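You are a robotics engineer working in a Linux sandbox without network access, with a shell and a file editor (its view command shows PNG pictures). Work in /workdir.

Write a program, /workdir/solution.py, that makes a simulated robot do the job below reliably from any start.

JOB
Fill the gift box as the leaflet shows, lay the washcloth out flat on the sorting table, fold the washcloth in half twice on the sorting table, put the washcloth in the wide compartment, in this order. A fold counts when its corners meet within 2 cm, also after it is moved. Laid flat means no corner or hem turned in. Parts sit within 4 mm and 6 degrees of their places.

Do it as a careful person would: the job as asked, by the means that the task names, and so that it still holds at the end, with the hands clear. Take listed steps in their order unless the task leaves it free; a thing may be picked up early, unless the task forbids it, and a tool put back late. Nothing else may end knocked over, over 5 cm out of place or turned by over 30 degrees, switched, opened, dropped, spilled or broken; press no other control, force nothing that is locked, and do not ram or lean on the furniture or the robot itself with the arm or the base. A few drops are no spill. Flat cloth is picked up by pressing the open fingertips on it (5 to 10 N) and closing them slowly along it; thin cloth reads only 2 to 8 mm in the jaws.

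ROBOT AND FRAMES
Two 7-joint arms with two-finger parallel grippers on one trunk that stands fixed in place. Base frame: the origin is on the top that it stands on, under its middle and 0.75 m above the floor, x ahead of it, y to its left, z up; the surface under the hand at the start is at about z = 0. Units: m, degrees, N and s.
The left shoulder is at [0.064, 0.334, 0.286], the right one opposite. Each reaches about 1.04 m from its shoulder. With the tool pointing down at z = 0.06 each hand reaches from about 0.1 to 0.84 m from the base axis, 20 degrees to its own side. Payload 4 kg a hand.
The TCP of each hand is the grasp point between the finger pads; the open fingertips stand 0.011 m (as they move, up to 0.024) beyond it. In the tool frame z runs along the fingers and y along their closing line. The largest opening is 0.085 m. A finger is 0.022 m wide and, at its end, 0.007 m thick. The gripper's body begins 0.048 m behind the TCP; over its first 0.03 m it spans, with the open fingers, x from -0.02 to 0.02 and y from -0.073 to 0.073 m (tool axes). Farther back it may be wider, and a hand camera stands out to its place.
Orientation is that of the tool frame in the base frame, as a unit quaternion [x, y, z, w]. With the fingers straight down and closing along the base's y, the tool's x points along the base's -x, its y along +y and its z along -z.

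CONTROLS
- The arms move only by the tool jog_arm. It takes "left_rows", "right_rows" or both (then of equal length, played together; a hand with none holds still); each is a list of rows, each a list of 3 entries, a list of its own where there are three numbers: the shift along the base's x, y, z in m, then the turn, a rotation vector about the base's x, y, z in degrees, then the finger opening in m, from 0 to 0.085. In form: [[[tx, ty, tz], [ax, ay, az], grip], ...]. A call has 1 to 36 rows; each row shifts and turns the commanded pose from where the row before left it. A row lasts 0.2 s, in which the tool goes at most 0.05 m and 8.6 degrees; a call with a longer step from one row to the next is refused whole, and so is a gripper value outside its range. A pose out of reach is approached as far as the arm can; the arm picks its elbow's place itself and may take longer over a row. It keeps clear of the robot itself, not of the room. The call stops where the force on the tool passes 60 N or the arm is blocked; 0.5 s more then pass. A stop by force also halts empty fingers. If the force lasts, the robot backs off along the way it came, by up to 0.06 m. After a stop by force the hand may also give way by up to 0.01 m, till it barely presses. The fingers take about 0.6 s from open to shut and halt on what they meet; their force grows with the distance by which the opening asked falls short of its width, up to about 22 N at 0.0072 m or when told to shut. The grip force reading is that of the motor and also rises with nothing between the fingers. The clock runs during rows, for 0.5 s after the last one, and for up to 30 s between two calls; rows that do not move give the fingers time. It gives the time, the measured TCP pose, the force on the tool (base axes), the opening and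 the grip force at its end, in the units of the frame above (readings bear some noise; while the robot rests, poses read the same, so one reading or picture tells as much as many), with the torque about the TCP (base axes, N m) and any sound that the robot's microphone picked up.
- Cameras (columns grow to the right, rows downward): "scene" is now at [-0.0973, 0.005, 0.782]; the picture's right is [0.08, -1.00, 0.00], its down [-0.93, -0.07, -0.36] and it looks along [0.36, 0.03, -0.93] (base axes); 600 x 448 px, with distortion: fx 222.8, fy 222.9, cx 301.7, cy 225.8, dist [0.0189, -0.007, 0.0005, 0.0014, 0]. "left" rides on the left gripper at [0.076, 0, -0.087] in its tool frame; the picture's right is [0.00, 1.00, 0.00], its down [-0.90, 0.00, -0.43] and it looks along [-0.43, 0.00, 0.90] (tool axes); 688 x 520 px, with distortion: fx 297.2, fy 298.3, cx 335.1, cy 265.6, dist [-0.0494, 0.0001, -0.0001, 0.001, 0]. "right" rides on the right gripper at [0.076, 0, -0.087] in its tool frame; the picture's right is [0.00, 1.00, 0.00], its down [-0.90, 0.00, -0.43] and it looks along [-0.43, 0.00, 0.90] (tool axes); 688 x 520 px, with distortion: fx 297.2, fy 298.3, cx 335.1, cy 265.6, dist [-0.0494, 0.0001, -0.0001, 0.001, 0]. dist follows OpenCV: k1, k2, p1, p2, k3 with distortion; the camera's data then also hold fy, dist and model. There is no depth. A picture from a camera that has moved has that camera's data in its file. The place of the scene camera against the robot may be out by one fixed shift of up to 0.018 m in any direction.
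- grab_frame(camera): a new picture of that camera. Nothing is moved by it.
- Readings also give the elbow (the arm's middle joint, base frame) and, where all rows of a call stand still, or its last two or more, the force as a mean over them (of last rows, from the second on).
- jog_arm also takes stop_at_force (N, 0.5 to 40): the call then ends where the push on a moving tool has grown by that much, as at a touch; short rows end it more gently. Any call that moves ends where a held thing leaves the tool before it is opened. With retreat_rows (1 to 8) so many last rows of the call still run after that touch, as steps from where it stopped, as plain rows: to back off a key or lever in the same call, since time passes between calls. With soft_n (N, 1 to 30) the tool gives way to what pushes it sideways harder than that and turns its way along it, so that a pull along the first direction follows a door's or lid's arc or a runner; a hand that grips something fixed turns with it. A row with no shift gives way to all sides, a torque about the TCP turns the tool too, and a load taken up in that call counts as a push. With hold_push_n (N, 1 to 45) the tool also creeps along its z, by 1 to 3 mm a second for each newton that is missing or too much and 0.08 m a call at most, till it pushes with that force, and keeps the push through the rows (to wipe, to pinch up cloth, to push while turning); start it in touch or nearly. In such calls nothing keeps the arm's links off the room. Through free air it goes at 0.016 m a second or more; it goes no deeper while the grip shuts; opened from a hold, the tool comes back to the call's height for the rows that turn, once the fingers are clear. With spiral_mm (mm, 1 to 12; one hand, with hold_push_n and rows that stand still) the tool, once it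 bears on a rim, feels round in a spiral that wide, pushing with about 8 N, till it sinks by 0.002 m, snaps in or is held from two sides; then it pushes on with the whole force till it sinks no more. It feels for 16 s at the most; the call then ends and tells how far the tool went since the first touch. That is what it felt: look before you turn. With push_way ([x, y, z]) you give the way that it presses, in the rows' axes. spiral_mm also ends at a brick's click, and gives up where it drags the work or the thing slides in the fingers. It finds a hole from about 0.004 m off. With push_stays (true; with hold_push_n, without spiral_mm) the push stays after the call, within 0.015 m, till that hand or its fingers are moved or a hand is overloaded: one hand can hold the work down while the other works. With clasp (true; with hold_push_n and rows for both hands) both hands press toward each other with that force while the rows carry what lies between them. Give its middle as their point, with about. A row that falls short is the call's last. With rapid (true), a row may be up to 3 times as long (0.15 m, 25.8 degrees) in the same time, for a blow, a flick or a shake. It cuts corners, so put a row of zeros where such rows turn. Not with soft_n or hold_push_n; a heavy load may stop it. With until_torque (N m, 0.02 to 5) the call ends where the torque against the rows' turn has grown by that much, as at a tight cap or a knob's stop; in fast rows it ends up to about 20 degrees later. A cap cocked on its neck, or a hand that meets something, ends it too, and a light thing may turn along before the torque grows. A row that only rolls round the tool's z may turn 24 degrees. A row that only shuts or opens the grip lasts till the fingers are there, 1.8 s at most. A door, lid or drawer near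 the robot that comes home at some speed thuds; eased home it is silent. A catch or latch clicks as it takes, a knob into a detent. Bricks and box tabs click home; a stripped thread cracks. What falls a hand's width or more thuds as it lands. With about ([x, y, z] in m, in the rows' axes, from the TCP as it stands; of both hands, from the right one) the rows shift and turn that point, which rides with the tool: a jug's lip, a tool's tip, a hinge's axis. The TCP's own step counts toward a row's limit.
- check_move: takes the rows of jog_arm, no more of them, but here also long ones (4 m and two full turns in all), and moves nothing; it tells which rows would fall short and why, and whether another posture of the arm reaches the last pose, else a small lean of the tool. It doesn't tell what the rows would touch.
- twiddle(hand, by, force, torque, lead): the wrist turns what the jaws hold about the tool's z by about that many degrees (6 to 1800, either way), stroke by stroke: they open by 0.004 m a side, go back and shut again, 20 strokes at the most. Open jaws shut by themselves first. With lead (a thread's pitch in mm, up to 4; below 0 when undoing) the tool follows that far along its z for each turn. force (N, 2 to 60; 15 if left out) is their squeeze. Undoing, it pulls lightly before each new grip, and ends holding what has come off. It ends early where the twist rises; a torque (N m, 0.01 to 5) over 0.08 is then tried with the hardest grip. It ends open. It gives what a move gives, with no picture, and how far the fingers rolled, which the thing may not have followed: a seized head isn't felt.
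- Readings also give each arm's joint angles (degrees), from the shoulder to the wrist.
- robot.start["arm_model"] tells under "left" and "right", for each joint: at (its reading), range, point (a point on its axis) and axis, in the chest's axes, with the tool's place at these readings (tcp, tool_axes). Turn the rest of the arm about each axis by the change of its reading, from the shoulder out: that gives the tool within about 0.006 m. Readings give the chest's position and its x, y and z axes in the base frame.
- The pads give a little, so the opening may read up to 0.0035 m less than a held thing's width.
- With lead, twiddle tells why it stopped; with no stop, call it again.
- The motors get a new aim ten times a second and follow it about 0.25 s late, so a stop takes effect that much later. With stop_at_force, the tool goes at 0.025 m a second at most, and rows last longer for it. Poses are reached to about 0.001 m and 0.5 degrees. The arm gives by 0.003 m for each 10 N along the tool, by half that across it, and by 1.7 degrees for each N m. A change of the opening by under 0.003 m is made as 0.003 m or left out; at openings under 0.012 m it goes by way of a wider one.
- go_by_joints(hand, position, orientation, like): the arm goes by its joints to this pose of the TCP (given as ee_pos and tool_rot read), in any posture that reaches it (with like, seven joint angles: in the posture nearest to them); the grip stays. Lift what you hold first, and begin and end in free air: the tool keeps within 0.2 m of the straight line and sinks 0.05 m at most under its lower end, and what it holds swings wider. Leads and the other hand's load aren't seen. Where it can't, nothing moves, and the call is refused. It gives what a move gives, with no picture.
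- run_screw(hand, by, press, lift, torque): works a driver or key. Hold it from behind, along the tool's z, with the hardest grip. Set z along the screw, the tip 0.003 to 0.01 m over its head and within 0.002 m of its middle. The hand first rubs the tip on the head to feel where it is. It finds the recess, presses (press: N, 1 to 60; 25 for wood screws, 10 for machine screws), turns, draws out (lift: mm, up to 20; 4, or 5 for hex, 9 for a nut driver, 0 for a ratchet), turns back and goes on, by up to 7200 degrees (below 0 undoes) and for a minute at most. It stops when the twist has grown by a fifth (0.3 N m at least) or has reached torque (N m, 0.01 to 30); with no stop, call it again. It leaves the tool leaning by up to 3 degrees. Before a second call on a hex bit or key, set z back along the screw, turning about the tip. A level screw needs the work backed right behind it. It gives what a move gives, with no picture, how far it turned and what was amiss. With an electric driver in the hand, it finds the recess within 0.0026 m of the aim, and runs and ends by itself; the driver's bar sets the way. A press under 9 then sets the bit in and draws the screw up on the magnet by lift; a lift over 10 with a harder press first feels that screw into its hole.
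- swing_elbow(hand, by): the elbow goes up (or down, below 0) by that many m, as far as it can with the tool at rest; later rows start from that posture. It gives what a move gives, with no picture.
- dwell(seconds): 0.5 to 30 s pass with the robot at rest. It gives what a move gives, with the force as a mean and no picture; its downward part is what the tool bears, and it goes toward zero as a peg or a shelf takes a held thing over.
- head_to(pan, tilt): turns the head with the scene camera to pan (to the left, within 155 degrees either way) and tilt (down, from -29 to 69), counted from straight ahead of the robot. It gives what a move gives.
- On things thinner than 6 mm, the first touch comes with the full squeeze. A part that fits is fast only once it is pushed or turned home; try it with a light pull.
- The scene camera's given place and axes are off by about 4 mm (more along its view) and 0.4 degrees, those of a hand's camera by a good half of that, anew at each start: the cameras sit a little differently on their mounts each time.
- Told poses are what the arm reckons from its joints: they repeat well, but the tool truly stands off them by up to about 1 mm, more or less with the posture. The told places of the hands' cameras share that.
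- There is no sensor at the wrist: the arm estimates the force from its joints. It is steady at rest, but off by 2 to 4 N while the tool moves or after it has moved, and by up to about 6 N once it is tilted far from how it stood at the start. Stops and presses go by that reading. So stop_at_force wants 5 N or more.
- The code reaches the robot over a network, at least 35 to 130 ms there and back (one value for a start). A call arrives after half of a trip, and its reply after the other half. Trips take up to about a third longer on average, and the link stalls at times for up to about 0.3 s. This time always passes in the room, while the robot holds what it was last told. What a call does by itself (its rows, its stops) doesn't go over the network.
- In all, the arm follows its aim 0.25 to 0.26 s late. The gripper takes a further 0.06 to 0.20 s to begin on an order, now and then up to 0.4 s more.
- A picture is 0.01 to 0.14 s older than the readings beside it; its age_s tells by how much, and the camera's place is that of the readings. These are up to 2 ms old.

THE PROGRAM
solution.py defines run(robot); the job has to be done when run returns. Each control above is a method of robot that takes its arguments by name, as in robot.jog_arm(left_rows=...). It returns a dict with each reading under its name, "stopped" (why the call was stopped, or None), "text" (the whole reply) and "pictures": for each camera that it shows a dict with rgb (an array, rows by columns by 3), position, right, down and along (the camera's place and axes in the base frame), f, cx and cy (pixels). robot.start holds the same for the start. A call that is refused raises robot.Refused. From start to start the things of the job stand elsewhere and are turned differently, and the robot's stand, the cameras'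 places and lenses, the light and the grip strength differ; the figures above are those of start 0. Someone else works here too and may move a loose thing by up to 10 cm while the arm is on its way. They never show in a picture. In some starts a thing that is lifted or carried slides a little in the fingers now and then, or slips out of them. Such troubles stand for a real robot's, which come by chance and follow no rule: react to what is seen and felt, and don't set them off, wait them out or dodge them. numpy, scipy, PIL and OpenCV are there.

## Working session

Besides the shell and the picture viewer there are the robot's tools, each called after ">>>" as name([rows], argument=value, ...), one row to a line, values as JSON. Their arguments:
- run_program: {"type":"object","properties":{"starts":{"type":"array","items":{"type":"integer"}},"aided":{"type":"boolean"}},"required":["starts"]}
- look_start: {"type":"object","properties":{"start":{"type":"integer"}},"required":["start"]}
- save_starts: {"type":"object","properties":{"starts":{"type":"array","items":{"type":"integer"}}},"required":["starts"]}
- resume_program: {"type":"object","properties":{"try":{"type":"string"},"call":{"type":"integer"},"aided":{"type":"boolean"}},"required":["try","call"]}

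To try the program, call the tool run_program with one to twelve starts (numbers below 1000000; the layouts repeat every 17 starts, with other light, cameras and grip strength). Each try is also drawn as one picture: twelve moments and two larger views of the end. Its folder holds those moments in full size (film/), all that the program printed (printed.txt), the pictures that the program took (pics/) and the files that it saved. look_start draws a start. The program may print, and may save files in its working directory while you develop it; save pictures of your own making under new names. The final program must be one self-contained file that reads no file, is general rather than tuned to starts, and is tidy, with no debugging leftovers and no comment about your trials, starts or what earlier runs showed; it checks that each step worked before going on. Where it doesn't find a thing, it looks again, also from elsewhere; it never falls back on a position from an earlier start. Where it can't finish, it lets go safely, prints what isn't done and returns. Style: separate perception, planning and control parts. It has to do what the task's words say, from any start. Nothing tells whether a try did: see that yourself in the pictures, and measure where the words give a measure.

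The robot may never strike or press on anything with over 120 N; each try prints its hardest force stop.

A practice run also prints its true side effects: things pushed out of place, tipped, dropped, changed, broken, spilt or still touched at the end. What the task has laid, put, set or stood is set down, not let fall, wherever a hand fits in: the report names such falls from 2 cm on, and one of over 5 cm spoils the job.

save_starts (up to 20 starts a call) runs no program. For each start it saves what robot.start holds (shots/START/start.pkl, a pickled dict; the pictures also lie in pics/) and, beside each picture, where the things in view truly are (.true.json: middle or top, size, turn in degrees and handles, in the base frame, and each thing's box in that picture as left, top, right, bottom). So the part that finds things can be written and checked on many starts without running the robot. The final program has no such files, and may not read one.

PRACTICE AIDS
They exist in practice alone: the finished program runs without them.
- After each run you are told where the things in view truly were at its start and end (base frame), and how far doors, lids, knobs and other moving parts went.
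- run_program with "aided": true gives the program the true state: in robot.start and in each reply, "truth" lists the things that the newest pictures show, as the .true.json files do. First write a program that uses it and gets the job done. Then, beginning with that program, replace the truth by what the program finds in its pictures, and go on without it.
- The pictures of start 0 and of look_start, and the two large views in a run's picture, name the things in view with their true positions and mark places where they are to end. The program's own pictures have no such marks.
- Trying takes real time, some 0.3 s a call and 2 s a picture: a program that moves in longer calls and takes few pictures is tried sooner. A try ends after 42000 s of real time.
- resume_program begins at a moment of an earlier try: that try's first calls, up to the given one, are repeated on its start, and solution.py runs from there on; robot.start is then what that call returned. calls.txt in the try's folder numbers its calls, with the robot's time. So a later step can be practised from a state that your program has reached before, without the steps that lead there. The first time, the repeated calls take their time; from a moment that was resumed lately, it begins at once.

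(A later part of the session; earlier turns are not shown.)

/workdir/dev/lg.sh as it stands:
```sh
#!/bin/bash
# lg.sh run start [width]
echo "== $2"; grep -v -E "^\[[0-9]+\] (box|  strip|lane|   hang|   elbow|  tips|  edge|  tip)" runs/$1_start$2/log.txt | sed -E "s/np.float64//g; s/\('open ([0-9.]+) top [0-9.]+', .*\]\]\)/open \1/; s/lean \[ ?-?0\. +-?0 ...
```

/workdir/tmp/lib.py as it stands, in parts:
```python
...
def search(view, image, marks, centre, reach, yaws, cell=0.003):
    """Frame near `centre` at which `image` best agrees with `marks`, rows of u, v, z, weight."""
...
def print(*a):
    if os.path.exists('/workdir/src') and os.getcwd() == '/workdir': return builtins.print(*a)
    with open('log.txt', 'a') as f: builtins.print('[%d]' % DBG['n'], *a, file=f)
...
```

```bash
cd /workdir; cat tmp/joff.py; cat tmp/stripyaw.py; cat tmp/head.py; cat tmp/r32.py; sed -n 1,80p src/y_debug.py
```

```text
exec(open('/workdir/dev/data.py').read())
import builtins,re,sys; print=builtins.print
parts=plan_parts([["pink", "yellow", "green"], ["purple", "orange", "blue"]])
pics=[]
for d in sorted(sum((glob.glob('runs/%s_*'%r) for r in sys.argv[1:]),[])):
    T={}; L=open(d+'/log.txt').read(); m=re.search(r'\[(\d+)\] BOX DONE',L)
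    if not m: continue
    pics.append(d+'/v%03d.png'%int(m.group(1))); off={}
    for f in sorted(glob.glob(d+'/v*.pkl'))[int(m.group(1))-2:]:
        S={t['name']:t for t in pickle.load(open(f,'rb'))['truth'] or []}
        if 'gift box' not in S: continue
        B=S['gift box']; box=Frame(at_height(B['centre'],0),B['yaw'])
        for p in parts[3:]:
            if p.name in S: off[p.name]=(box.to_local(S[p.name]['centre'])[:2]-p.place[:2])*1e3
    print(d[5:],' '.join('%+.0f,%+.0f'%tuple(off[p.name]) for p in parts[3:]),'max %.1f'%max(np.linalg.norm(o) for o in off.values()))
ims=[cv2.convertScaleAbs(cv2.imread(p)[20:300,140:540],alpha=1.6) for p in pics[-12:]]
cv2.imwrite('tmp/m.jpg',np.vstack([np.hstack(ims[k:k+4]) for k in (0,4,8)]))
import glob,pickle,sys,numpy as np
for d in sorted(sum((glob.glob('runs/%s_*'%r) for r in sys.argv[1:]),[])):
    last={};out=[]
    for f in sorted(glob.glob(d+'/v*.pkl')):
        T=pickle.load(open(f,'rb'))['truth'] or []
        B=[t for t in T if t['name']=='gift box']
        if not B: continue
        B=B[0]
        for t in T:
            if t['name']=='short strip' and t['centre'][2]<0.033:
                r=np.array(t['centre'][:2])-B['centre'][:2]; u=(r[0]-r[1])*.707
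                if abs(u)<0.05:
                    y=(t['yaw']-B['yaw'])%180-90; k='W' if u<0 else 'E'
                    if abs(y-last.get(k,0))>=2: out.append('%s%s:%+d'%(f[-7:-4],k,y)); last[k]=y
    print(d[5:],out)


def setup113(robot):
    arms, room = Arms(robot), Room()
    arms.mount["left"] = np.array([1.23e-03, 6.4e-04, 4.4e-05, -2.57e-03, -3.73e-03, 9.99e-03])
    arms.mount["right"] = np.array([0.00389, -0.00154, -0.00395, -0.00251, -0.00958, 0.01088])
    room.box = Frame(np.array([0.327, -0.419, 0]), -45)
    room.leaflet = Frame(np.array([0.394, -0.023, 0]) - unit(49) * 0.0965, -41)
    w = ClothWork(arms, room); w.make_room()
    return arms, room, w

def stereo(w, target, yaw):
    base = plan_view(w.room, "left", target, 0.17, [yaw])
    for shift in ((0, 0), (0.035, 0), (-0.035, 0), (0, 0.03)):
        w.look_from("left", base.shifted(P(*shift)))
    print("stereo", ab(target), fold_report())


def variant(V):
    n = int(open('/workdir/tmp/count').read()); open('/workdir/tmp/count', 'w').write(str(n + 1)); print(V[n]); return V[n]



def setup_from(robot, run, upto=10 ** 6):
    import glob
    arms, room, T = Arms(robot), Room(), {}
    for f in sorted(glob.glob('/workdir/runs/%s/v*.pkl' % run))[:upto]:
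        p = pickle.load(open(f, 'rb'))
        arms.mount[p['camera']], arms.cast[p['camera']] = p['mount'], p['cast']
        for t in p['truth'] or []: T[t['name']] = t
    L, B = T['gift leaflet'], T['gift box']
    room.leaflet = Frame(at_height(L['centre'], 0) - unit(L['yaw'] + 90) * 0.0965, L['yaw'])
    room.box = Frame(at_height(B['centre'], 0), B['yaw'])
    w = ClothWork(arms, room)
    w.lane, w.spread = plan_lane(room), plan_spread(room); w.strip = plan_strip(room, w.spread)
    return arms, room, w

def order_by_height():
    C = true_corners(); b, t = int(C[:, 2].argmin()), int(C[:, 2].argmax())
    if (t - b) % 4 == 1: DBG['order'] = [b, (b - 1) % 4, (b + 2) % 4, t]
    elif (t - b) % 4 == 3: DBG['order'] = [b, (b + 1) % 4, (b + 2) % 4, t]
    else: print("order?", C.tolist())

def run(robot):
    run, name, V = variant(eval(open('/workdir/tmp/jobs').read()))
    arms, room, w = setup_from(robot, run, 44)
    def show(tag):
        arms.look("right"); t = DBG['truth'][name][0]
        print(tag, ab(t['centre']), t['tilt'], [s['yaw'] for s in DBG['truth']['short strip']], np.round(np.array(ab(arms.pose("right").p * 1e3)), 1), arms.opening("right"), arms.force("right"))
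    try:
        arms.grip["right"] = 0.0
        show('held')
        p = arms.pose("right")
        for k, (op, steps) in enumerate(V):
            for group in steps:
                arms.go("right", *[p.opened(op).raised(z) for z in group]); show('  %s %s' % (op, group))
            arms.go("right", p.opened(0.05).raised(0.04), p.opened(0.05).raised(0.025)); arms.go("right", p.opened(0.05).raised(0.002), step=0.006); arms.set_grip("right", 0.0)
            arms.go("right", p.raised(0.006)); arms.go("right", p, step=0.003); show('held')
    except Exception:
        import traceback; print('CRASH', traceback.format_exc()[-400:])
import pickle, os
DBG = dict(n=0, truth={}, verbose=False)
S2 = math.sqrt(.5)
import builtins
def print(*a):
    if os.path.exists('/workdir/src') and os.getcwd() == '/workdir': return builtins.print(*a)
    with open('log.txt', 'a') as f: builtins.print('[%d]' % DBG['n'], *a, file=f)
def ab(p): return np.round([S2 * (p[0] - p[1]), S2 * (p[0] + p[1]), p[2]], 3).tolist()
def P(a, b, z=0.0): return np.array([S2 * (a + b), S2 * (b - a), z])
def note_truth(reading):
    seen = {}
    for t in reading.get('truth') or []: seen.setdefault(t['name'], []).append(t)
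    DBG['truth'].update(seen)
def log_picture(arms, camera, reply):
    DBG['n'] += 1; note_truth(reply); DBG['pic'] = reply['pictures'][camera]
    p = dict(reply['pictures'][camera]); rgb = p.pop('rgb')
    cv2.imwrite('v%03d.png' % DBG['n'], rgb[:, :, ::-1])
    pickle.dump(dict(p, truth=reply.get('truth'), camera=camera, mount=arms.mount[camera], cast=arms.cast[camera], t=arms.reading['t']), open('v%03d.pkl' % DBG['n'], 'wb'))
def log_jog(arms, steps, trouble):
    if DBG['verbose'] or (trouble and 'force on' not in trouble and 'grown' not in trouble):
        for h in steps:
            q = arms.pose(h)
            print('   jog', h, 't', arms.reading['t'], ab(q.p), 'goal', ab(steps[h][-1].p), 'yaw %.0f/%.0f' % (q.yaw, steps[h][-1].yaw), 'F', arms.force(h), 'op', arms.opening(h), (trouble or '')[:110])
        if trouble and 'short' in trouble: print('    ', [l[:250] for l in arms.reading['text'].split('\n') if 'reach' in l])
def true_corners():
    t = DBG['truth'].get('washcloth')
    return np.array(t[0]['own_corners']) if t else None
def true_gap(p):
    C = true_corners()
    if C is None: return ''
    d = np.linalg.norm((C - p)[:, :2], axis=1); return 'c%d:%.0fmm' % (d.argmin(), d.min() * 1000)
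def true_cloth():
    t = DBG['truth'].get('washcloth')
    return ('open %.2f top %.3f' % (t[0]['lies_open'], t[0]['top_z']), [ab(c) for c in t[0]['own_corners']]) if t else ''
def fold_report():
    t = DBG['truth']['washcloth'][0]; C = np.array([ab(c) for c in t['own_corners']])
    D = np.linalg.norm(C[:, None] - C[None], axis=2); H = np.linalg.norm((C[:, None] - C[None])[..., :2], axis=2); near = D < 0.1
    return 'gap3d %.3f xy %.3f top %.3f' % (D[near].max(), H[near].max(), t['top_z']), C.tolist()
def gaps():
    r, C = fold_report(); C = np.array(C); C = C[np.argsort(C[:, 2])]
    if np.ptp(C[:, 0]) > 0.15 and (C[:, 0] < C[:, 0].mean()).sum() == 2:
        W, E = C[C[:, 0] < C[:, 0].mean()], C[C[:, 0] > C[:, 0].mean()]
        return r + ' W %s E %s' % tuple((np.r_[X[1, :2] - X[0, :2], X[1, 2]] * 1000).round().astype(int).tolist() for X in (W, E))
    C = np.array(fold_report()[1]); k = DBG.get('order') or [0, 1, 2, 3]
    return r + ' ' + str(((C[k] - [*C[k[0], :2], 0]) * 1000).round().astype(int).tolist())
def note_order(cloth):
    L = cloth.to_local(true_corners()); DBG['order'] = [int(np.argmax(L[:, :2] @ d)) for d in ((-1, -1), (-1, 1), (1, 1), (1, -1))]
def log_outline(arms, hand, outline):
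    v = View(DBG['pic']); im = cv2.convertScaleAbs(v.rgb[:, :, ::-1].copy(), alpha=1.3)
    if outline is not None:
        for c in outline.corners:
            q = tuple(v.project(c.point).astype(int).tolist()); cv2.circle(im, q, 6, (0, 255, 255), 1); cv2.putText(im, '%.0f' % c.angle, (q[0] + 6, q[1]), 0, 0.45, (0, 255, 255), 1)
    if true_corners() is not None:
        for c in true_corners(): cv2.circle(im, tuple(v.project(c).astype(int).tolist()), 2, (0, 255, 0), -1)
    cv2.imwrite('o%03d.jpg' % DBG['n'], im)
def true_leaflet(room):
    L = DBG['truth']['gift leaflet'][0]; room.leaflet = Frame(at_height(L['centre'], 0) - unit(L['yaw'] + 90) * 0.0965, L['yaw'])
def true_room(robot):
    room = Room(); note_truth(robot.start); T = DBG['truth']
    if 'gift box' not in T: T['gift box'] = [dict(centre=[0.327, -0.419, 0], yaw=-45)]
    L = T['gift leaflet'][0]; room.leaflet = Frame(at_height(L['centre'], 0) - unit(L['yaw'] + 90) * 0.0965, L['yaw'])
    B = T['gift box'][0]; room.box = Frame(at_height(B['centre'], 0), B['yaw'])
    return room


def true_part(part, frame):
    ts = DBG['truth'].get(part.name)
    if not ts: return ''
    c = frame.at(0, 0, -part.height / 2); t = min(ts, key=lambda t: math.dist(t['centre'], c)); d = (np.array(t['centre']) - c) * 1e3
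    return '%s y%.1f t%s/%.1f@%.0f' % (np.round([S2 * (d[0] - d[1]), S2 * (d[0] + d[1]), d[2]], 1).tolist(), 0 if part.colour else wrap(t['yaw'] - frame.yaw, 180), t.get('tilt'), frame.tilt, bearing(frame.lean) + 45)
def true_in_hand(part, grasp, frame, arms):
    now = arms.pose('right'); nom = grasp.pose(frame); R = now.rot @ nom.rot.T
    up = R @ frame.axes[2]
    f = Frame(now.p + R @ (frame.origin - nom.p), bearing(R @ frame.axes[0]), unit(bearing(up)) * math.degrees(math.acos(min(1, up[2]))))
    pickle.dump((part.name, part.length, part.colour, f.origin, f.yaw, f.lean, grasp.along), open('h%03d.pkl' % DBG['n'], 'wb'))
    return true_part(part, f) + ' op %.4f' % arms.opening('right')
```

```bash
cd /workdir; dev/lg.sh 125 170 200 | sed -n 1,120p
```

```text
== 170
[8] long strip t 39.9
[9] rough [-0.4, 0.1, 0.0] y0.0 t0/0.0@45 28
[10] fine [-0.0, 0.6, 0.0] y-0.1 t0/0.0@45 28
[10] grasp long strip Grasp(along=0.0, depth=0.024, lean=0, width=0.003, wide=0.013600000000000001) yaws 135 135 room 0.0120 0.0163
[10] gripped 0.0026 [-1.2 0.1 1. ]
[11] box (array([-0.4, 0.5, 0. ]), '0.04', 64)
[11] above [-0.6, 0.1, -0.4] y0.0 t0/0.0@157 op 0.0026
[11] trim [ 0.2 -0.9 0.3] 0.07 -> [-0.4 -0.3 0.4] -0.08
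[11] seat 0.0001 0 0 [-0.1 -0.6 2.2] False
[11] end off [ 0.5 -0.1 0.1] 0.08
[12] box (array([-0.2, -0.7, 0. ]), '0.11', 79)
[12] placed [-0.9, 0.9, -0.0] y-0.3 t0/0.0@45 True (np.int64(18), np.float32(0.10691713))
[12] short strip t 71.5
[13] rough [-0.5, -0.9, 0.0] y-0.2 t0/0.0@45 20
[14] fine [-0.1, -0.1, 0.0] y-0.0 t0/0.0@45 20
[14] grasp short strip Grasp(along=0.026, depth=0.015232678788814622, lean=-4, width=0.003, wide=0.013600000000000001) yaws 135 45 room 0.0120 0.0130
[14] gripped 0.0026 [-0.7 0.3 0.7]
[15] box (array([ 0.2, -0. , 0. ]), '-0.04', 54)
[15] above [-0.4, 0.1, -1.7] y0.4 t2/0.1@-88 op 0.0026
[15] trim [-0.2 0. 0.8] 0.04 -> [-0.1 -0. 0.6] 0.15
[15] seat 0.0034 0 0 [0. 0.9 3.9] True
[15] end off [ 0. -0. 3.4] -0.15
[16] box (array([0.2, 0.2, 0. ]), '0.00', 54)
[16] placed [-0.3, 0.6, -0.0] y-0.2 t0/0.0@45 True (np.int64(25), np.float32(0.11568308))
[16] short strip t 101.8
[17] rough [-1.3, -0.1, 0.0] y-0.3 t0/0.0@45 20
[18] fine [-0.6, 0.3, 0.0] y-0.0 t0/0.0@45 20
[18] grasp short strip Grasp(along=-0.026, depth=0.016, lean=0, width=0.003, wide=0.013600000000000001) yaws 135 45 room 0.0120 0.0130
[18] gripped 0.0026 [0.6 1. 0. ]
[19] box (array([-0.6, -0.2, 0. ]), '-0.05', 36)
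[19] above [-0.4, 0.0, -0.4] y-0.3 t0/0.5@-112 op 0.0026
[19] trim [ 0.4 -0.1 0.1] 0.15 -> [ 0.6 -0. 0.2] -0.36
[19] seat 0.0014 0 0 [-1. 1.9 1.2] False
[19] end off [0.2 0.3 1.4] 0.36
[20] box (array([-0.1, -0.3, 0. ]), '0.02', 38)
[20] placed [-0.8, 0.6, -0.0] y0.8 t0/0.0@45 True (np.int64(16), np.float32(0.1021741))
[20] pink jar t 134.7
[21] lid ('[-0.6, 0.9, -0.9] y0.0 t0/1.8@-121', 31)
[22] lid ('[-0.6, 0.5, 0.0] y0.0 t0/1.6@-117', 62)
[22] grasp pink jar Grasp(along=0.0, depth=0.01446909588943928, lean=-8, width=0.037, wide=0.0544) yaws 240 270 room 0.0120 0.0081
[23] gripped 0.038 [-0.2 -0.4 1.1]
[24] box (array([0.6, 0.4, 0. ]), '-0.04', 84)
[24] above [-1.2, 0.3, -0.4] y0.0 t0/0.3@9 op 0.0380
[24] trim [0.4 0.8 0.4] 0.24 -> [-0.8 -0.3 0.7] -0.17
[24] seat 0.0006 0 0 [-0.2 0.8 1.6] True
[24] end off [ 0.7 -0. 0.6] 0.25
[25] box (array([ 0.1, -0.1, 0. ]), '-0.04', 87)
[25] placed [-0.7, 0.3, 0.5] y0.0 t0/0.0@45 True [-0.9 -0.2 0. ]
[25] yellow jar t 161.0
[26] lid ('[-1.1, -3.8, -1.0] y0.0 t12/20.3@-96', 21)
[27] lid ('[-1.2, -0.4, -0.6] y0.0 t12/14.2@-99', 53)
[27] lying? [-1.2, -0.4, -0.6] y0.0 t12/14.2@-99 0.7916666666666666
[27] grasp yellow jar Grasp(along=0.0, depth=0.016, lean=0, width=0.037, wide=0.0544) yaws 45 45 room 0.0120 0.0066
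[28] gripped 0.0383 [-0.2 0.7 0.9]
[29] box (array([-0.5, -0.2, 0. ]), '0.02', 76)
[29] above [-1.6, -1.0, -1.3] y0.0 t3/0.3@199 op 0.0383
[29] trim [-0.5 0.4 -0. ] 0.21 -> [ 0.2 -0.4 -0.1] -0.26
[29] seat 0.0019 0 0 [0.4 0. 1.7] True
[29] end off [-0.1 0. 1.9] 0.26
[30] box (array([0. , 0.2, 0. ]), '-0.00', 86)
[30] placed [-2.7, -0.9, 0.5] y0.0 t0/0.0@45 False [-3.2 -1.6 0. ]
[31] box (array([ 0.1, -0.1, 0. ]), '0.04', 90)
[31] placed [-2.9, -0.9, 0.5] y0.0 t0/0.0@45 False [-3. -1.7 0. ]
[32] box (array([-0.2, 0.2, 0. ]), '-0.03', 91)
[32] placed [-2.6, -0.9, 0.5] y0.0 t0/0.0@45 True [-2.9 -1.7 0. ]
[32] green jar t 194.6
[33] lid ('[-0.5, -0.7, 0.4] y0.0 t0/2.8@-116', 30)
[34] lid ('[-0.2, -0.5, 0.7] y0.0 t0/1.9@-106', 54)
[34] grasp green jar Grasp(along=0.0, depth=0.016, lean=0, width=0.037, wide=0.0544) yaws 315 315 room 0.0120 0.0057
[35] gripped 0.0373 [0.6 1. 1.7]
[36] box (array([0.4, 0.1, 0. ]), '0.04', 87)
[36] above [-0.9, -0.4, -0.2] y0.0 t0/0.1@194 op 0.0373
[36] trim [-0.2 0.3 -0.6] -0.30 -> [-0.4 0.5 0. ] 0.21
[36] seat 0.0001 0 0 [ 0.2 -0.1 0.2] False
[36] end off [0.5 0. 0.1] -0.10
[37] box (array([-0.2, 0.1, 0. ]), '-0.06', 95)
[37] placed [0.7, 0.1, 0.5] y0.0 t0/0.0@45 True [-0.2 -1. 0. ]
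[37] purple jar t 221.3
[38] lid ('[-0.8, 1.2, -1.3] y0.0 t0/1.5@-130', 31)
[39] lid ('[-0.6, -0.1, 1.1] y0.0 t0/1.2@-110', 62)
[39] grasp purple jar Grasp(along=0.0, depth=0.013712971401004647, lean=-12, width=0.037, wide=0.0544) yaws 15 15 room 0.0120 0.0090
[40] gripped 0.0373 [ 0. -0.5 1. ]
[41] box (array([-0., 0., 0.]), '0.09', 29)
[41] above [-0.5, 0.6, 0.2] y0.0 t0/0.2@154 op 0.0373
[41] trim [-0.2 0.1 0.4] -0.05 -> [-0. 0.1 0.2] -0.05
[41] seat -0.0004 0 0 [ 1.1 0.7 -0.5] False
[41] end off [-0.3 -0. -0.4] -0.07
[42] box (array([ 0.2, -0.1, 0. ]), '0.08', 34)
[42] placed [-0.8, 0.0, 0.5] y0.0 t0/0.0@45 True [-0.6 0.6 0. ]
[42] orange jar t 253.5
[43] lid ('[0.0, 0.5, 1.2] y0.0 t14/15.7@9', 26)
[44] lid ('[-0.3, 1.7, -0.3] y0.0 t14/15.0@14', 51)
[44] lying? [-0.3, 1.7, -0.3] y0.0 t14/15.0@14 0.7708333333333334
[44] grasp orange jar Grasp(along=0.0, depth=0.016, lean=0, width=0.037, wide=0.0544) yaws 45 45 room 0.0120 0.0066
[45] gripped 0.0376 [-0.4 1. 2.5]
[46] box (array([-0.4, -0.4, 0. ]), '-0.11', 34)
[46] above [-0.7, 2.4, -0.4] y0.0 t4/0.4@-87 op 0.0376
[46] trim [-0.1 -0.6 -0.2] 0.14 -> [-0.5 -0.6 -0.5] 0.14
[46] seat 0.0011 0 0 [1.4 0.2 0.9] True
[46] end off [0.5 0. 1.1] -0.14
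[47] box (array([-0.3, 0.1, 0. ]), '0.01', 40)
[47] placed [-0.6, 3.9, -0.5] y0.0 t0/0.0@45 True [-1.4 2.2 0. ]
[47] blue jar t 281.7
[48] lid ('[-0.9, -1.2, 2.4] y0.0 t0/2.7@-99', 29)
[49] lid ('[-1.2, -0.3, 1.8] y0.0 t0/1.9@221', 54)
[49] grasp blue jar Grasp(along=0.0, depth=0.016, lean=0, width=0.037, wide=0.0544) yaws 0 0 room 0.0120 0.0057
[50] gripped 0.0376 [0.2 0.6 0.3]
[51] box (array([-0. , -0.5, 0. ]), '0.00', 56)
[51] above [-0.2, -0.3, 1.4] y0.0 t0/0.3@-135 op 0.0376
[51] trim [-0.2 0.1 0.2] -0.16 -> [-0.1 0. 0.7] -0.16
[51] seat -0.0005 0 0 [-0.2 1.2 0.8] False
[51] end off [ 0.4 -0. -0.5] 0.16
[52] box (array([0.2, 0. , 0. ]), '0.01', 65)
[52] placed [1.6, -1.0, -0.5] y0.0 t0/0.0@45 True [ 1.9 -2.5 0. ]
[52] BOX DONE 307.7
[55] survey t 334.4 area 0.29 flat False open 0.28
[56] pinched left z 0.0078 op 0.004 gf 41.1 c2:29mm
[57] trail length 0.285 held c2:31mm end c0:11mm flaw 1.1
[58] pinched left z 0.0050 op 0.0033 gf 40.8 c0:20mm
```

```bash
cd /workdir; cat > tmp/shift.py <<'E'
import glob,re,sys,numpy as np
rows=[]
for d in sorted(sum((glob.glob('runs/%s_*'%r) for r in sys.argv[1:]),[])):
    cur=None
    for l in open(d+'/log.txt'):
        m=re.search(r'grasp (\w+) jar.*lean=(-?\d+).*yaws (-?\d+) (-?\d+)',l)
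        if m: cur=dict(d=d[5:],c=m.group(1),lean=int(m.group(2)),yaw=int(m.group(4)))
        if 'BOX DONE' in l or 'another' in l: cur=None
        if cur is None: continue
        m=re.search(r'above (\[.*?\]) y\S+ t(\d+)',l)
        if m: cur['above']=np.array(eval(m.group(1))); cur['tilt']=int(m.group(2))
        m=re.search(r'seat (\S+) .*\[(.*)\] (True|False)',l)
        if m: cur['seat']=float(m.group(1))*1e3; cur['stop']=m.group(3)=='True'; cur['F']=float(m.group(2).split()[2])
        m=re.search(r'end off \[(.*)\]',l)
        if m: cur['off']=np.array([float(x) for x in m.group(1).split()])
        m=re.search(r'placed (\[.*?\])',l)
        if m and 'above' in cur:
            cur['placed']=np.array(eval(m.group(1))); rows.append(cur); cur=None
for r in rows:
    s=(r['placed']-r['above']-r['off'])[:2]; a=np.radians(r['yaw']+45)
    r['s']=np.array([s@[np.cos(a),np.sin(a)],s@[-np.sin(a),np.cos(a)]]); r['zend']=r['above'][2]+r['off'][2]
for c in 'pink yellow green purple orange blue'.split():
    for st in (True,False):
        R=[r for r in rows if r['c']==c and r['stop']==st and r['tilt']<2]
        if R: S=np.array([r['s'] for r in R]); print(c,st,len(R),S.mean(0).round(1),S.std(0).round(1),'zend',np.mean([r['zend'] for r in R]).round(1),'placed rms',np.sqrt(np.mean([r['placed'][:2]@r['placed'][:2] for r in R])).round(1))
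for r in rows:
    if np.hypot(*r['s'])>2 or np.hypot(*r['placed'][:2])>2.8: print(r['d'],r['c'],r['yaw'],r['lean'],'tilt',r['tilt'],'above',r['above'],'off',r['off'],r['stop'],r['F'],'s',r['s'].round(1),'placed',r['placed'])
E
python3 tmp/shift.py 113 118 125
```

```text
pink True 18 [0.3 0.1] [0.5 0.6] zend 0.0 placed rms 1.1
pink False 16 [ 0.2 -0.1] [0.7 0.7] zend 0.4 placed rms 1.2
yellow True 6 [-0.3  0.1] [0.2 0.8] zend 0.0 placed rms 0.9
yellow False 23 [0.1 0.4] [0.6 1.5] zend 0.4 placed rms 2.0
green True 2 [ 0.5 -0.8] [0.2 0.4] zend 0.0 placed rms 0.8
green False 32 [0.2 0.1] [0.6 0.6] zend 0.2 placed rms 1.0
purple True 4 [ 0.2 -0.2] [0.8 0.3] zend 0.3 placed rms 0.9
purple False 30 [ 0.2 -0.1] [0.5 0.5] zend 0.3 placed rms 0.8
orange True 4 [-0.2 -0.5] [0.5 1. ] zend 0.4 placed rms 1.6
orange False 28 [-0.1  0.1] [0.6 1.5] zend 0.2 placed rms 1.7
blue True 5 [-0.2 -0.2] [0.7 0.9] zend -0.0 placed rms 1.2
blue False 28 [ 0.6 -1.4] [0.9 1. ] zend 0.4 placed rms 2.0
113_start152 orange 45 0 tilt 0 above [-0.2  0.1 -0.7] off [-0.3  0.3  0.2] False 0.8 s [-1.   2.8] placed [-3.3 -0.6 -0.5]
113_start153 yellow 46 0 tilt 3 above [-0.9 -1.9  0.9] off [ 0.5 -0.4  0.4] False -1.0 s [1.1 2. ] placed [-2.4 -1.2  0.5]
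113_start153 orange 46 0 tilt 1 above [0.3 0.3 1.8] off [-0.3 -0.5 -0.5] False -0.6 s [1.6 1.6] placed [-1.6  1.4 -0.5]
113_start154 blue 0 0 tilt 0 above [ 0.   0.5 -0.3] off [-0.1 -0.1  0.7] False 1.2 s [ 0.1 -2.5] placed [ 1.8 -1.3 -0.5]
113_start157 blue -1 0 tilt 0 above [-0.1 -0.3  0.7] off [-0.1 -0.2 -0.6] False 0.6 s [ 1.2 -1.8] placed [ 1.9 -1.  -0.5]
113_start158 yellow 45 0 tilt 0 above [-0.4 -0.6  0. ] off [-0.1 -0.4 -0. ] False -1.0 s [1.3 2.5] placed [-3.   0.3  0.5]
113_start159 orange 45 0 tilt 0 above [-0.2 -0.7  0.7] off [-1.  -0.3  0.4] False 0.7 s [ 0.2 -2.6] placed [ 1.4 -0.8 -0.5]
113_start160 yellow 45 0 tilt 0 above [-0.5 -0.1  0.2] off [-0.1 -0.1  0.1] False 0.0 s [0.6 3.4] placed [-4.   0.4  0.5]
113_start160 blue 0 0 tilt 0 above [0.8 1.1 0.1] off [-0.6 -0.2  0.1] False -1.5 s [ 0.1 -3. ] placed [ 2.4 -1.1 -0.5]
113_start161 orange 225 0 tilt 0 above [0.4 0.  0.3] off [ 0.3 -0.3 -0.1] False 0.1 s [-0.8 -3.4] placed [-2.7  0.5 -0.5]
113_start161 blue 0 0 tilt 0 above [-0.1  0.1  0.7] off [-0.9 -0.  -0.3] True 1.9 s [ 0.9 -1.9] placed [ 1.  -0.6 -0.5]
113_start162 yellow 45 0 tilt 4 above [0.4 2.4 0.1] off [0.5 0.  1.6] True -0.1 s [ 1.3 -0.6] placed [1.5 3.7 0.5]
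113_start163 yellow 225 0 tilt 2 above [ 0.1 -1.   0.2] off [-0.4  0.1  0.9] True 1.2 s [-0.2 -2.6] placed [-2.9 -0.7  0.5]
118_start165 blue 0 0 tilt 0 above [1.1 0.3 0.9] off [-0.3  0.5  0.4] False 1.3 s [ 0.4 -2.5] placed [ 2.8 -0.7 -0.5]
118_start166 blue 0 0 tilt 0 above [-0.6  1.   0.9] off [-0.2  0.  -0.9] False 0.2 s [ 1.5 -2.6] placed [ 2.1  0.2 -0.5]
118_start167 yellow 46 0 tilt 4 above [-1.   2.1  0.6] off [-0.   0.1  0.8] False 0.0 s [0.4 0.1] placed [-1.1  2.6  0.5]
118_start168 yellow 45 0 tilt 0 above [-0.5  0.5  0.2] off [-0.4  0.6  0.7] False -0.3 s [-0.  3.] placed [-3.9  1.1  0.5]
118_start168 orange 225 0 tilt 1 above [-0.4  0.9  0.9] off [ 0.  -0.2 -0.6] False 0.5 s [0.4 2.3] placed [ 1.9  0.3 -0.5]
118_start168 blue 0 0 tilt 0 above [-0.2  0.3  0.2] off [-0.5 -0.4 -0. ] False 0.4 s [ 2.5 -3.3] placed [ 3.4 -0.7 -0.5]
118_start171 orange 45 0 tilt 1 above [ 0.3  0.2 -0.7] off [0.3 0.2 0.5] True 0.7 s [ 0.4 -2.1] placed [ 2.7  0.8 -0.5]
118_start171 blue 0 0 tilt 0 above [ 0.3 -0.3  0.3] off [ 0.1  0.3 -0.7] False 0.5 s [-0.6 -2.2] placed [ 1.5 -2.  -0.5]
118_start173 blue 0 0 tilt 0 above [-0.2 -0.1 -0.5] off [-0.1 -0.3  0.9] False -0.3 s [ 2.  -2.4] placed [ 2.8 -0.7 -0.5]
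118_start175 yellow 45 0 tilt 0 above [ 0.6 -1.4  1.6] off [0.3 0.1 0.5] False -0.8 s [ 1.1 -2. ] placed [ 2.9 -0.2  0.5]
125_start170 yellow 45 0 tilt 3 above [-1.6 -1.  -1.3] off [-0.1  0.   1.9] True 1.7 s [0.1 1. ] placed [-2.7 -0.9  0.5]
125_start170 orange 45 0 tilt 4 above [-0.7  2.4 -0.4] off [0.5 0.  1.1] True 0.9 s [1.5 0.4] placed [-0.6  3.9 -0.5]
125_start178 orange 45 0 tilt 0 above [ 0.2  0.8 -0.5] off [0.  0.4 0.1] False 1.2 s [-0.2 -2.3] placed [ 2.5  1.  -0.5]
125_start180 blue 0 0 tilt 0 above [ 0.4 -0.1  0.4] off [ 0.6 -0.7 -0.4] False 0.9 s [ 1.1 -1.4] placed [ 2.8 -1.  -0.5]
125_start181 blue 0 0 tilt 0 above [ 0.  -0.1  1.7] off [-0.4 -0.8  0.1] False 0.4 s [ 2.2 -1.8] placed [ 2.4 -0.6 -0.5]
125_start182 blue 0 0 tilt 3 above [ 0.6 -1.3 -0.8] off [0.1 0.3 1.7] True 1.7 s [ 2.4 -2.4] placed [ 4.1 -1.  -0.5]
125_start183 yellow 225 0 tilt 0 above [0.1 0.2 0.7] off [-1.2 -0.4 -0. ] False 0.6 s [-0.   2.7] placed [ 1.6 -0.2  0.5]
125_start184 orange 45 0 tilt 0 above [ 0.2  0.2 -0.8] off [-0.3  0.3 -0.1] False -0.4 s [-0.8 -2.1] placed [ 2.  -0.3 -0.5]
125_start185 yellow 45 0 tilt 0 above [-0.   1.   0.2] off [-0.5 -0.5  0.2] False -0.5 s [0.9 2.3] placed [-2.8  1.4  0.5]
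125_start185 blue 0 0 tilt 0 above [-0.2  0.5  1.1] off [ 0.   0.  -0.8] False -1.0 s [ 1.6 -2.2] placed [ 2.5  0.1 -0.5]
125_start187 orange 45 0 tilt 2 above [ 1.3 -1.9  0.3] off [ 0.1 -0.5  0. ] False 2.5 s [0.6 2.3] placed [-0.9 -1.8 -0.5]
```

```bash
cd /workdir; cat src/j_room.py; cat src/e_shapes.py
```

```text
# ======================================================================================
# Planning: room and reach
# ======================================================================================

PARKED = {"left": Pose(np.array([0.42, 0.12, 0.38]), 150.0, np.zeros(3), WIDE_OPEN),
          "right": Pose(np.array([0.25, -0.7, 0.28]), 135.0, np.zeros(3), WIDE_OPEN)}


@lru_cache
def hand_hull(opening):
    """Points on the outside of the gripper, its camera and the wrist, in the tool frame."""
    tip, half = finger_length(opening), opening / 2
    edge = np.array([[0.011, half + 0.007, tip], [0.011, half + 0.012, tip - 0.036],
                     [0.02, half + 0.029, tip - 0.041], [0.02, 0.063 + half / 4, -0.055],
                     [0.02, 0.063 + half / 4, -0.065], [0.03, 0.045, -0.085]])
    finger = np.concatenate([np.linspace(a, b, count, endpoint=False)
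                             for a, b, count in zip(edge, edge[1:], (8, 4, 4, 2, 4))] + [edge[-1:]])
    fingers = [finger * [x, y, 1] for x in (-1, -0.33, 0.33, 1) for y in (-1, 1)]
    blocks = [list(itertools.product(*sides)) for sides in (
        ((0.064, 0.098), (-0.016, 0.016), (-0.113, -0.08)),
        ((-0.056, -0.028), (-0.02, 0.02), (-0.117, -0.08)),
        ((0.078,), (-0.046, 0, 0.046), (-0.166, -0.14)))]
    wrist = [unit(angle) * POST_RADIUS + UP * z for angle in range(0, 360, 45)
             for z in np.arange(-0.31, -0.09, 0.035)]
    return np.concatenate(fingers + blocks + [wrist])


def block_distance(points, low, high):
    beyond = np.maximum(np.subtract(low, points), np.subtract(points, high))
    return np.linalg.norm(np.maximum(beyond, 0), axis=-1) + np.minimum(beyond.max(-1), 0)


def post_distance(points, foot, radius, height):
    aside = np.linalg.norm(points[..., :2] - np.asarray(foot)[:2], axis=-1) - radius
    return np.maximum(aside, points[..., 2] - height)


class Room:
    """What the hands and the cloth have to keep clear of."""

    def __init__(self):
        self.leaflet = None
        self.box = None
        self.jars = {}
        self.partitions = []

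    def move_box(self, box):
        """The jars share the board with the box."""
        self.jars = {colour: lid.carried(self.box, box) for colour, lid in self.jars.items()}
        self.box = box

    def note_packed(self, part):
        top = part.goal(self.box)
        if part.colour:
            self.jars[part.colour] = top
        else:
            ends = [top.at(side * part.length / 2, 0) for side in (-1, 1)]
            self.partitions.append(tuple(self.box.to_local(ends)))

    def over_box(self, point):
        return (abs(self.box.to_local(point)[:2]) < BOX_HALF).all()

    def among_jars(self, point):
        u, v, _ = self.box.to_local(point)
        return abs(u) < BOX_HALF[0] + 0.03 and -BOX_HALF[1] - 0.06 < v < DIVIDER

    @staticmethod
    def to_robot(points, reserve):
        mast = np.minimum(post_distance(points, (0, 0), POST_RADIUS, 0.06),
                          block_distance(points, (-0.1, -0.028, 0.05), (0.066, 0.028, 0.1)))
        pole = block_distance(points, (-0.12, -0.025, 0.1), (0.015, 0.025, 0.6))
        return np.minimum.reduce([mast, pole] + [
            post_distance(points, SHOULDER[hand], POST_RADIUS, 0.33) - reserve for hand in HANDS])

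    def to_leaflet(self, points):
        u, v, z = np.moveaxis(self.leaflet.to_local(points), -1, 0)
        front = (z * LEAFLET_RIDGE - v * LEAFLET_HEIGHT) / math.hypot(LEAFLET_RIDGE, LEAFLET_HEIGHT)
        faces = np.maximum.reduce([front, v - LEAFLET_DEPTH, z - LEAFLET_HEIGHT])
        side = abs(u) - LEAFLET_HALF_WIDTH
        return np.where((side > 0) & (faces > 0), np.hypot(side, faces), np.maximum(side, faces))

    def to_box(self, points):
        local = self.box.to_local(points)
        return np.minimum(
            block_distance(local, (*-BOX_HALF, -1), (*BOX_HALF, BOX_RIM)),
            block_distance(local, (*(-BOX_HALF - 0.012), -1), (*(BOX_HALF + 0.012), 0.02)))

    def to_walls(self, points):
        """Distance to the open box: its floor, its walls and the strips that are in it."""
        local = self.box.to_local(points)
        ends = [(start, end) for start, end, _ in box_walls()] + self.partitions
        return np.minimum.reduce([local[..., 2] - BOX_FLOOR] + [
            block_distance(local, np.minimum(start, end) - [0.002, 0.002, 1],
                           np.maximum(start, end) + [0.002, 0.002, 0]) for start, end in ends])

    def distance(self, points, reserve=0.0, inside=False):
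        points = np.asarray(points)
        distances = [self.to_robot(points, reserve)]
        if self.leaflet:
            distances.append(self.to_leaflet(points))
        if self.box:
            distances.append(self.to_walls(points) if inside else self.to_box(points))
        for lid in self.jars.values():
            local = lid.to_local(points)
            distances += [np.maximum(post_distance(local, (0, 0), radius, top), -JAR_HEIGHT - local[..., 2])
                          for radius, top in ((LID_RADIUS + 0.001, 0.0), (JAR_RADIUS, -0.016))]
        return np.minimum.reduce(distances)

    def clearance(self, *poses, inside=False):
        """Least room around the hand; the robot keeps a reserve of its own from its posts."""
        hulls = [pose.p + hand_hull(pose.grip) @ pose.rot.T for pose in poses]
        return self.distance(np.concatenate(hulls), 0.013, inside).min()


def in_reach(hand, pose):
    """Whether the arm, elbow up, can take the pose with the yaw as it is counted."""
    wrist = wrist_of(pose)
    if not 0.252 < math.dist(wrist, SHOULDER[hand]) < UPPER_ARM + FOREARM - 0.008:
        return False
    forearm = (wrist - highest_elbow(hand, pose)) / FOREARM
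    bend = math.degrees(math.acos(np.clip(forearm @ pose.rot[:, 2], -1, 1)))
    return bend < 114 and 10 < pose.yaw - wrist_bearing(hand, pose) < 350


def leans(most, step=5):
    """Level lean vectors up to `most` degrees, the smallest first."""
    return [np.zeros(3)] + [unit(way) * size for size in range(step, most + 1, step)
                            for way in range(0, 360, 30)]


def plan_pose(room, hand, tip, yaw, lean=(0, 0, 0), grips=(0.0,), margin=0.008, most=40):
    """The pose nearest to the wanted lean that has its fingertips at `tip`, or None."""
    for extra in leans(most):
        poses = [Pose.from_tip(tip, yaw, extra + lean, grip) for grip in grips]
        if in_reach(hand, poses[0]) and room.clearance(*poses) > margin:
            return poses[0]
    return None


def plan_view(room, hand, target, height, yaws):
    """An open hand whose camera is `height` above `target`, with it in the free part of the picture."""
    for extra in leans(30):
        for yaw in yaws:
            pose = Pose(np.zeros(3), yaw, extra, WIDE_OPEN)
            camera = pose.rot @ [CAMERA_OFFSET, 0, -CAMERA_HEIGHT]
            sight = pose.rot @ [-0.14, 0, 1]
            pose = wound(hand, pose.shifted(target - camera - sight * height))
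            if in_reach(hand, pose) and room.clearance(pose) > 0.025:
                return pose
    raise Failed("no place to look from")


def plan_route(room, start, goal, lowest=0.09):
    """Poses that lead from `start` to `goal` over whatever stands between."""
    def clear(a, b):
        return room.clearance(*(a.blend(b, share) for share in np.linspace(0, 1, 13)))

    need = min(0.025, room.clearance(start) - 0.003, room.clearance(goal) - 0.003)
    for height in np.arange(lowest, 0.4, 0.04):
        up = start.raised(max(0.0, height - start.p[2]))
        over = goal.raised(max(0.0, height - goal.p[2]))
        if clear(up, over) > need:
            break
    return [pose for pose, end in ((up, start), (over, goal)) if pose.p[2] > end.p[2]] + [goal]


# ======================================================================================
# Perception: things of known shape
# ======================================================================================

def search(view, image, marks, centre, reach, yaws, cell=0.003):
    """Frame near `centre` at which `image` best agrees with `marks`, rows of u, v, z, weight."""
    rim = math.ceil(np.linalg.norm(marks[:, :2], axis=1).max() / cell) + 1
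    count = 2 * round(reach / cell) + 1
    bounds = np.array([-(count // 2 + rim), count // 2 + rim + 0.5]) * cell
    grid = Grid(Frame(at_height(centre, 0), 0), bounds, bounds, cell)
    levels = {z: view.sample(image, grid.points(z)) for z in set(marks[:, 2])}
    best = (-np.inf, None)
    for yaw in yaws:
        offsets = (marks[:, :2] @ Frame(None, yaw).axes[:2, :2] / cell).round().astype(int) + rim
        score = sum(weight * levels[z][row:row + count, column:column + count]
                    for (column, row), (z, weight) in zip(offsets, marks[:, 2:].astype(float)))
        if score.max() > best[0]:
            row, column = np.unravel_index(score.argmax(), score.shape)
            best = score.max(), Frame(grid.to_base([column + rim, row + rim]), float(yaw))
    return best[1]


class Edges:
    """Straight borders of a thing in its own frame, cut into short pieces."""

    def __init__(self, borders, piece=0.016):
        """`borders` holds start, end and the side on which the picture's values are higher."""
        points, inward = [], []
        for start, end, side in borders:
            count = max(1, round(math.dist(start, end) / piece))
            points += list(np.linspace(start, end, count * 9).reshape(count, 9, 3))
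            inward += [side] * count
        self.points, self.inward = np.array(points), np.array(inward, float)

    def marks(self, gap):
        """Marks for `search`: on the thing and beside it, `gap` from each piece."""
        return np.concatenate([
            np.column_stack([(self.points[:, 4] + sign * gap * self.inward).round(3),
                             np.full(len(self.points), sign)]) for sign in (1, -1)])

    def sight(self, view, image, frame, reach, contrast):
        """Which pieces show within `reach` metres of their places, their pixels and normals."""
        points = frame.to_base(self.points)
        pixels = view.project(points)
        along = pixels[:, -1] - pixels[:, 0]
        normal = along[:, ::-1] * [1, -1] / (np.linalg.norm(along, axis=1)[:, None] + 1e-9)
        inward = view.project(points[:, 4] + 0.001 * self.inward @ frame.axes) - pixels[:, 4]
        normal *= np.sign((normal * inward).sum(1))[:, None]
        most = max(2.0, reach * view.matrix[0, 0] / math.dist(points.mean((0, 1)), view.position))
        steps = np.arange(-most - 1.5, most + 1.6, 0.25)
        across = pixels[:, :, None] + steps[:, None] * normal[:, None, None]
        profiles = view.at_pixels(image, across).mean(1)
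        rise = profiles[:, 8:] - profiles[:, :-8]
        peak = rise[:, 2:-2].argmax(1) + 2
        left, top, right = (rise[np.arange(len(rise)), peak + k] for k in (-2, 0, 2))
        shift = steps[peak + 4] + 0.25 * (right - left) / np.maximum(2 * top - left - right, 1e-9)
        in_view = view.at_pixels(view.past_fingers, across).min((1, 2)) > 0.99
        seen = in_view & (top > contrast) & (top >= np.maximum(left, right))
        return seen, in_view, pixels[:, 4] + shift[:, None] * normal, normal


@dataclass
class Fit:
    """A fitted frame, the error of the camera's mount, and how well the borders agree."""
    frame: Frame
    mount: np.ndarray
    agreement: float
    pieces: int


MOUNT_SPREAD = np.array([0.002, 0.002, 0.005, 0.004, 0.004, 0.004])
LEVEL_PLAY, NO_PLAY = (0.02, 0.02, 0, 5, 0, 0), (0,) * 6


def fit_edges(sights, frame, reaches, contrast, play=LEVEL_PLAY, mount_free=False):
    """Move `frame` till the borders meet those in the pictures; `sights` are (view, image, edges).

    `play` tells how far the frame may be off, in the order of Frame.moved.
    """
    spread = np.r_[play, MOUNT_SPREAD * mount_free]
    free = np.flatnonzero(spread)
    state = np.zeros(len(free))

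    def unpack(state):
        values = np.zeros(len(spread))
        values[free] = state * spread[free]
        return frame.moved(values[:3], *values[3:6]), values[6:]

    def misses(state, found):
        placed, mount = unpack(state)
        return np.concatenate([
            ((view.remounted(mount).project(placed.to_base(edges.points[seen, 4]))
              - pixels[seen]) * normal[seen]).sum(1)
            for (view, _, edges), (seen, _, pixels, normal) in zip(sights, found)])

    for reach in reaches:
        placed, mount = unpack(state)
        found = [edges.sight(view.remounted(mount), image, placed, reach, contrast)
                 for view, image, edges in sights]
        slack = 0.5 + 100 * reach
        state = least_squares(lambda state: np.r_[misses(state, found) / slack, 0.5 * state], state,
                              loss="cauchy").x
    agreeing = int((abs(misses(state, found)) < 1.2).sum())
    DBG["misses"] = misses(state, found); DBG["found"] = found #DBG
    return Fit(*unpack(state), agreeing / max(1, sum(row[1].sum() for row in found)), agreeing)


def box_walls():
    """Middle lines of the walls' tops, short of the corners, with their normals."""
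    u, v = BOX_HALF - BOX_WALL / 2
    return ([((x, 0.006 - v, BOX_RIM), (x, v - 0.006, BOX_RIM), unit(0)) for x in (-u, u)]
            + [((0.006 - u, y, BOX_RIM), (u - 0.006, y, BOX_RIM), unit(90)) for y in (-v, DIVIDER, v)])


RIM = Edges([(start - side * BOX_WALL / 2, end - side * BOX_WALL / 2, side)
             for start, end, normal in box_walls() for side in (normal, -normal)])


def spot_box(view, centre):
    """The box anywhere around `centre`, by the thin white lines of its rim; None if not there."""
    lines = cv2.morphologyEx(view.log_rgb.min(2), cv2.MORPH_TOPHAT, np.ones((7, 7)))
    lines = cv2.GaussianBlur(np.minimum(lines, 0.25) * view.past_fingers, (0, 0), 1.5)
    marks = np.array([(*point, 1) for start, end, _ in box_walls()
                      for point in np.linspace(start, end, round(math.dist(start, end) / 0.015))])
    frame = search(view, lines, marks, centre, 0.25, range(-180, 180, 2))
    return fit_box([view], frame, mount_free=True)


def fit_box(views, frame, play=LEVEL_PLAY, mount_free=False, least=25):
    fit = fit_edges([(view, view.white, RIM) for view in views], frame,
                    (0.007, 0.003, 0.0015), 0.03, play, mount_free)
    return fit if fit.agreement > 0.5 and fit.pieces > least else None


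FACE_UP = np.array([0, LEAFLET_RIDGE, LEAFLET_HEIGHT]) / math.hypot(LEAFLET_RIDGE, LEAFLET_HEIGHT)
LEAFLET_BORDER = Edges(
    [((0.006 - LEAFLET_HALF_WIDTH, 0, 0), (LEAFLET_HALF_WIDTH - 0.006, 0, 0), unit(90))]
    + [(side * LEAFLET_HALF_WIDTH * unit(0) + 0.01 * FACE_UP,
        side * LEAFLET_HALF_WIDTH * unit(0) + 0.15 * FACE_UP, -side * unit(0)) for side in (-1, 1)])


def spot_leaflet(view, centre, reach=0.22):
    """The leaflet that faces the robot, by the foot and the sides of its white front; or None."""
    pale = cv2.GaussianBlur(view.log_rgb.min(2), (0, 0), 1.5)
    pale = np.clip(pale, *np.percentile(pale[view.past_fingers], (30, 97)))
    pale = (pale - pale.mean()) * view.past_fingers
    frame = search(view, pale, LEAFLET_BORDER.marks(0.005), centre, reach, range(-130, -9, 2), 0.004)
    fit = fit_edges([(view, view.white, LEAFLET_BORDER)], frame, (0.01, 0.004), 0.03)
    return fit if fit.agreement > 0.5 and fit.pieces > 20 else None
```

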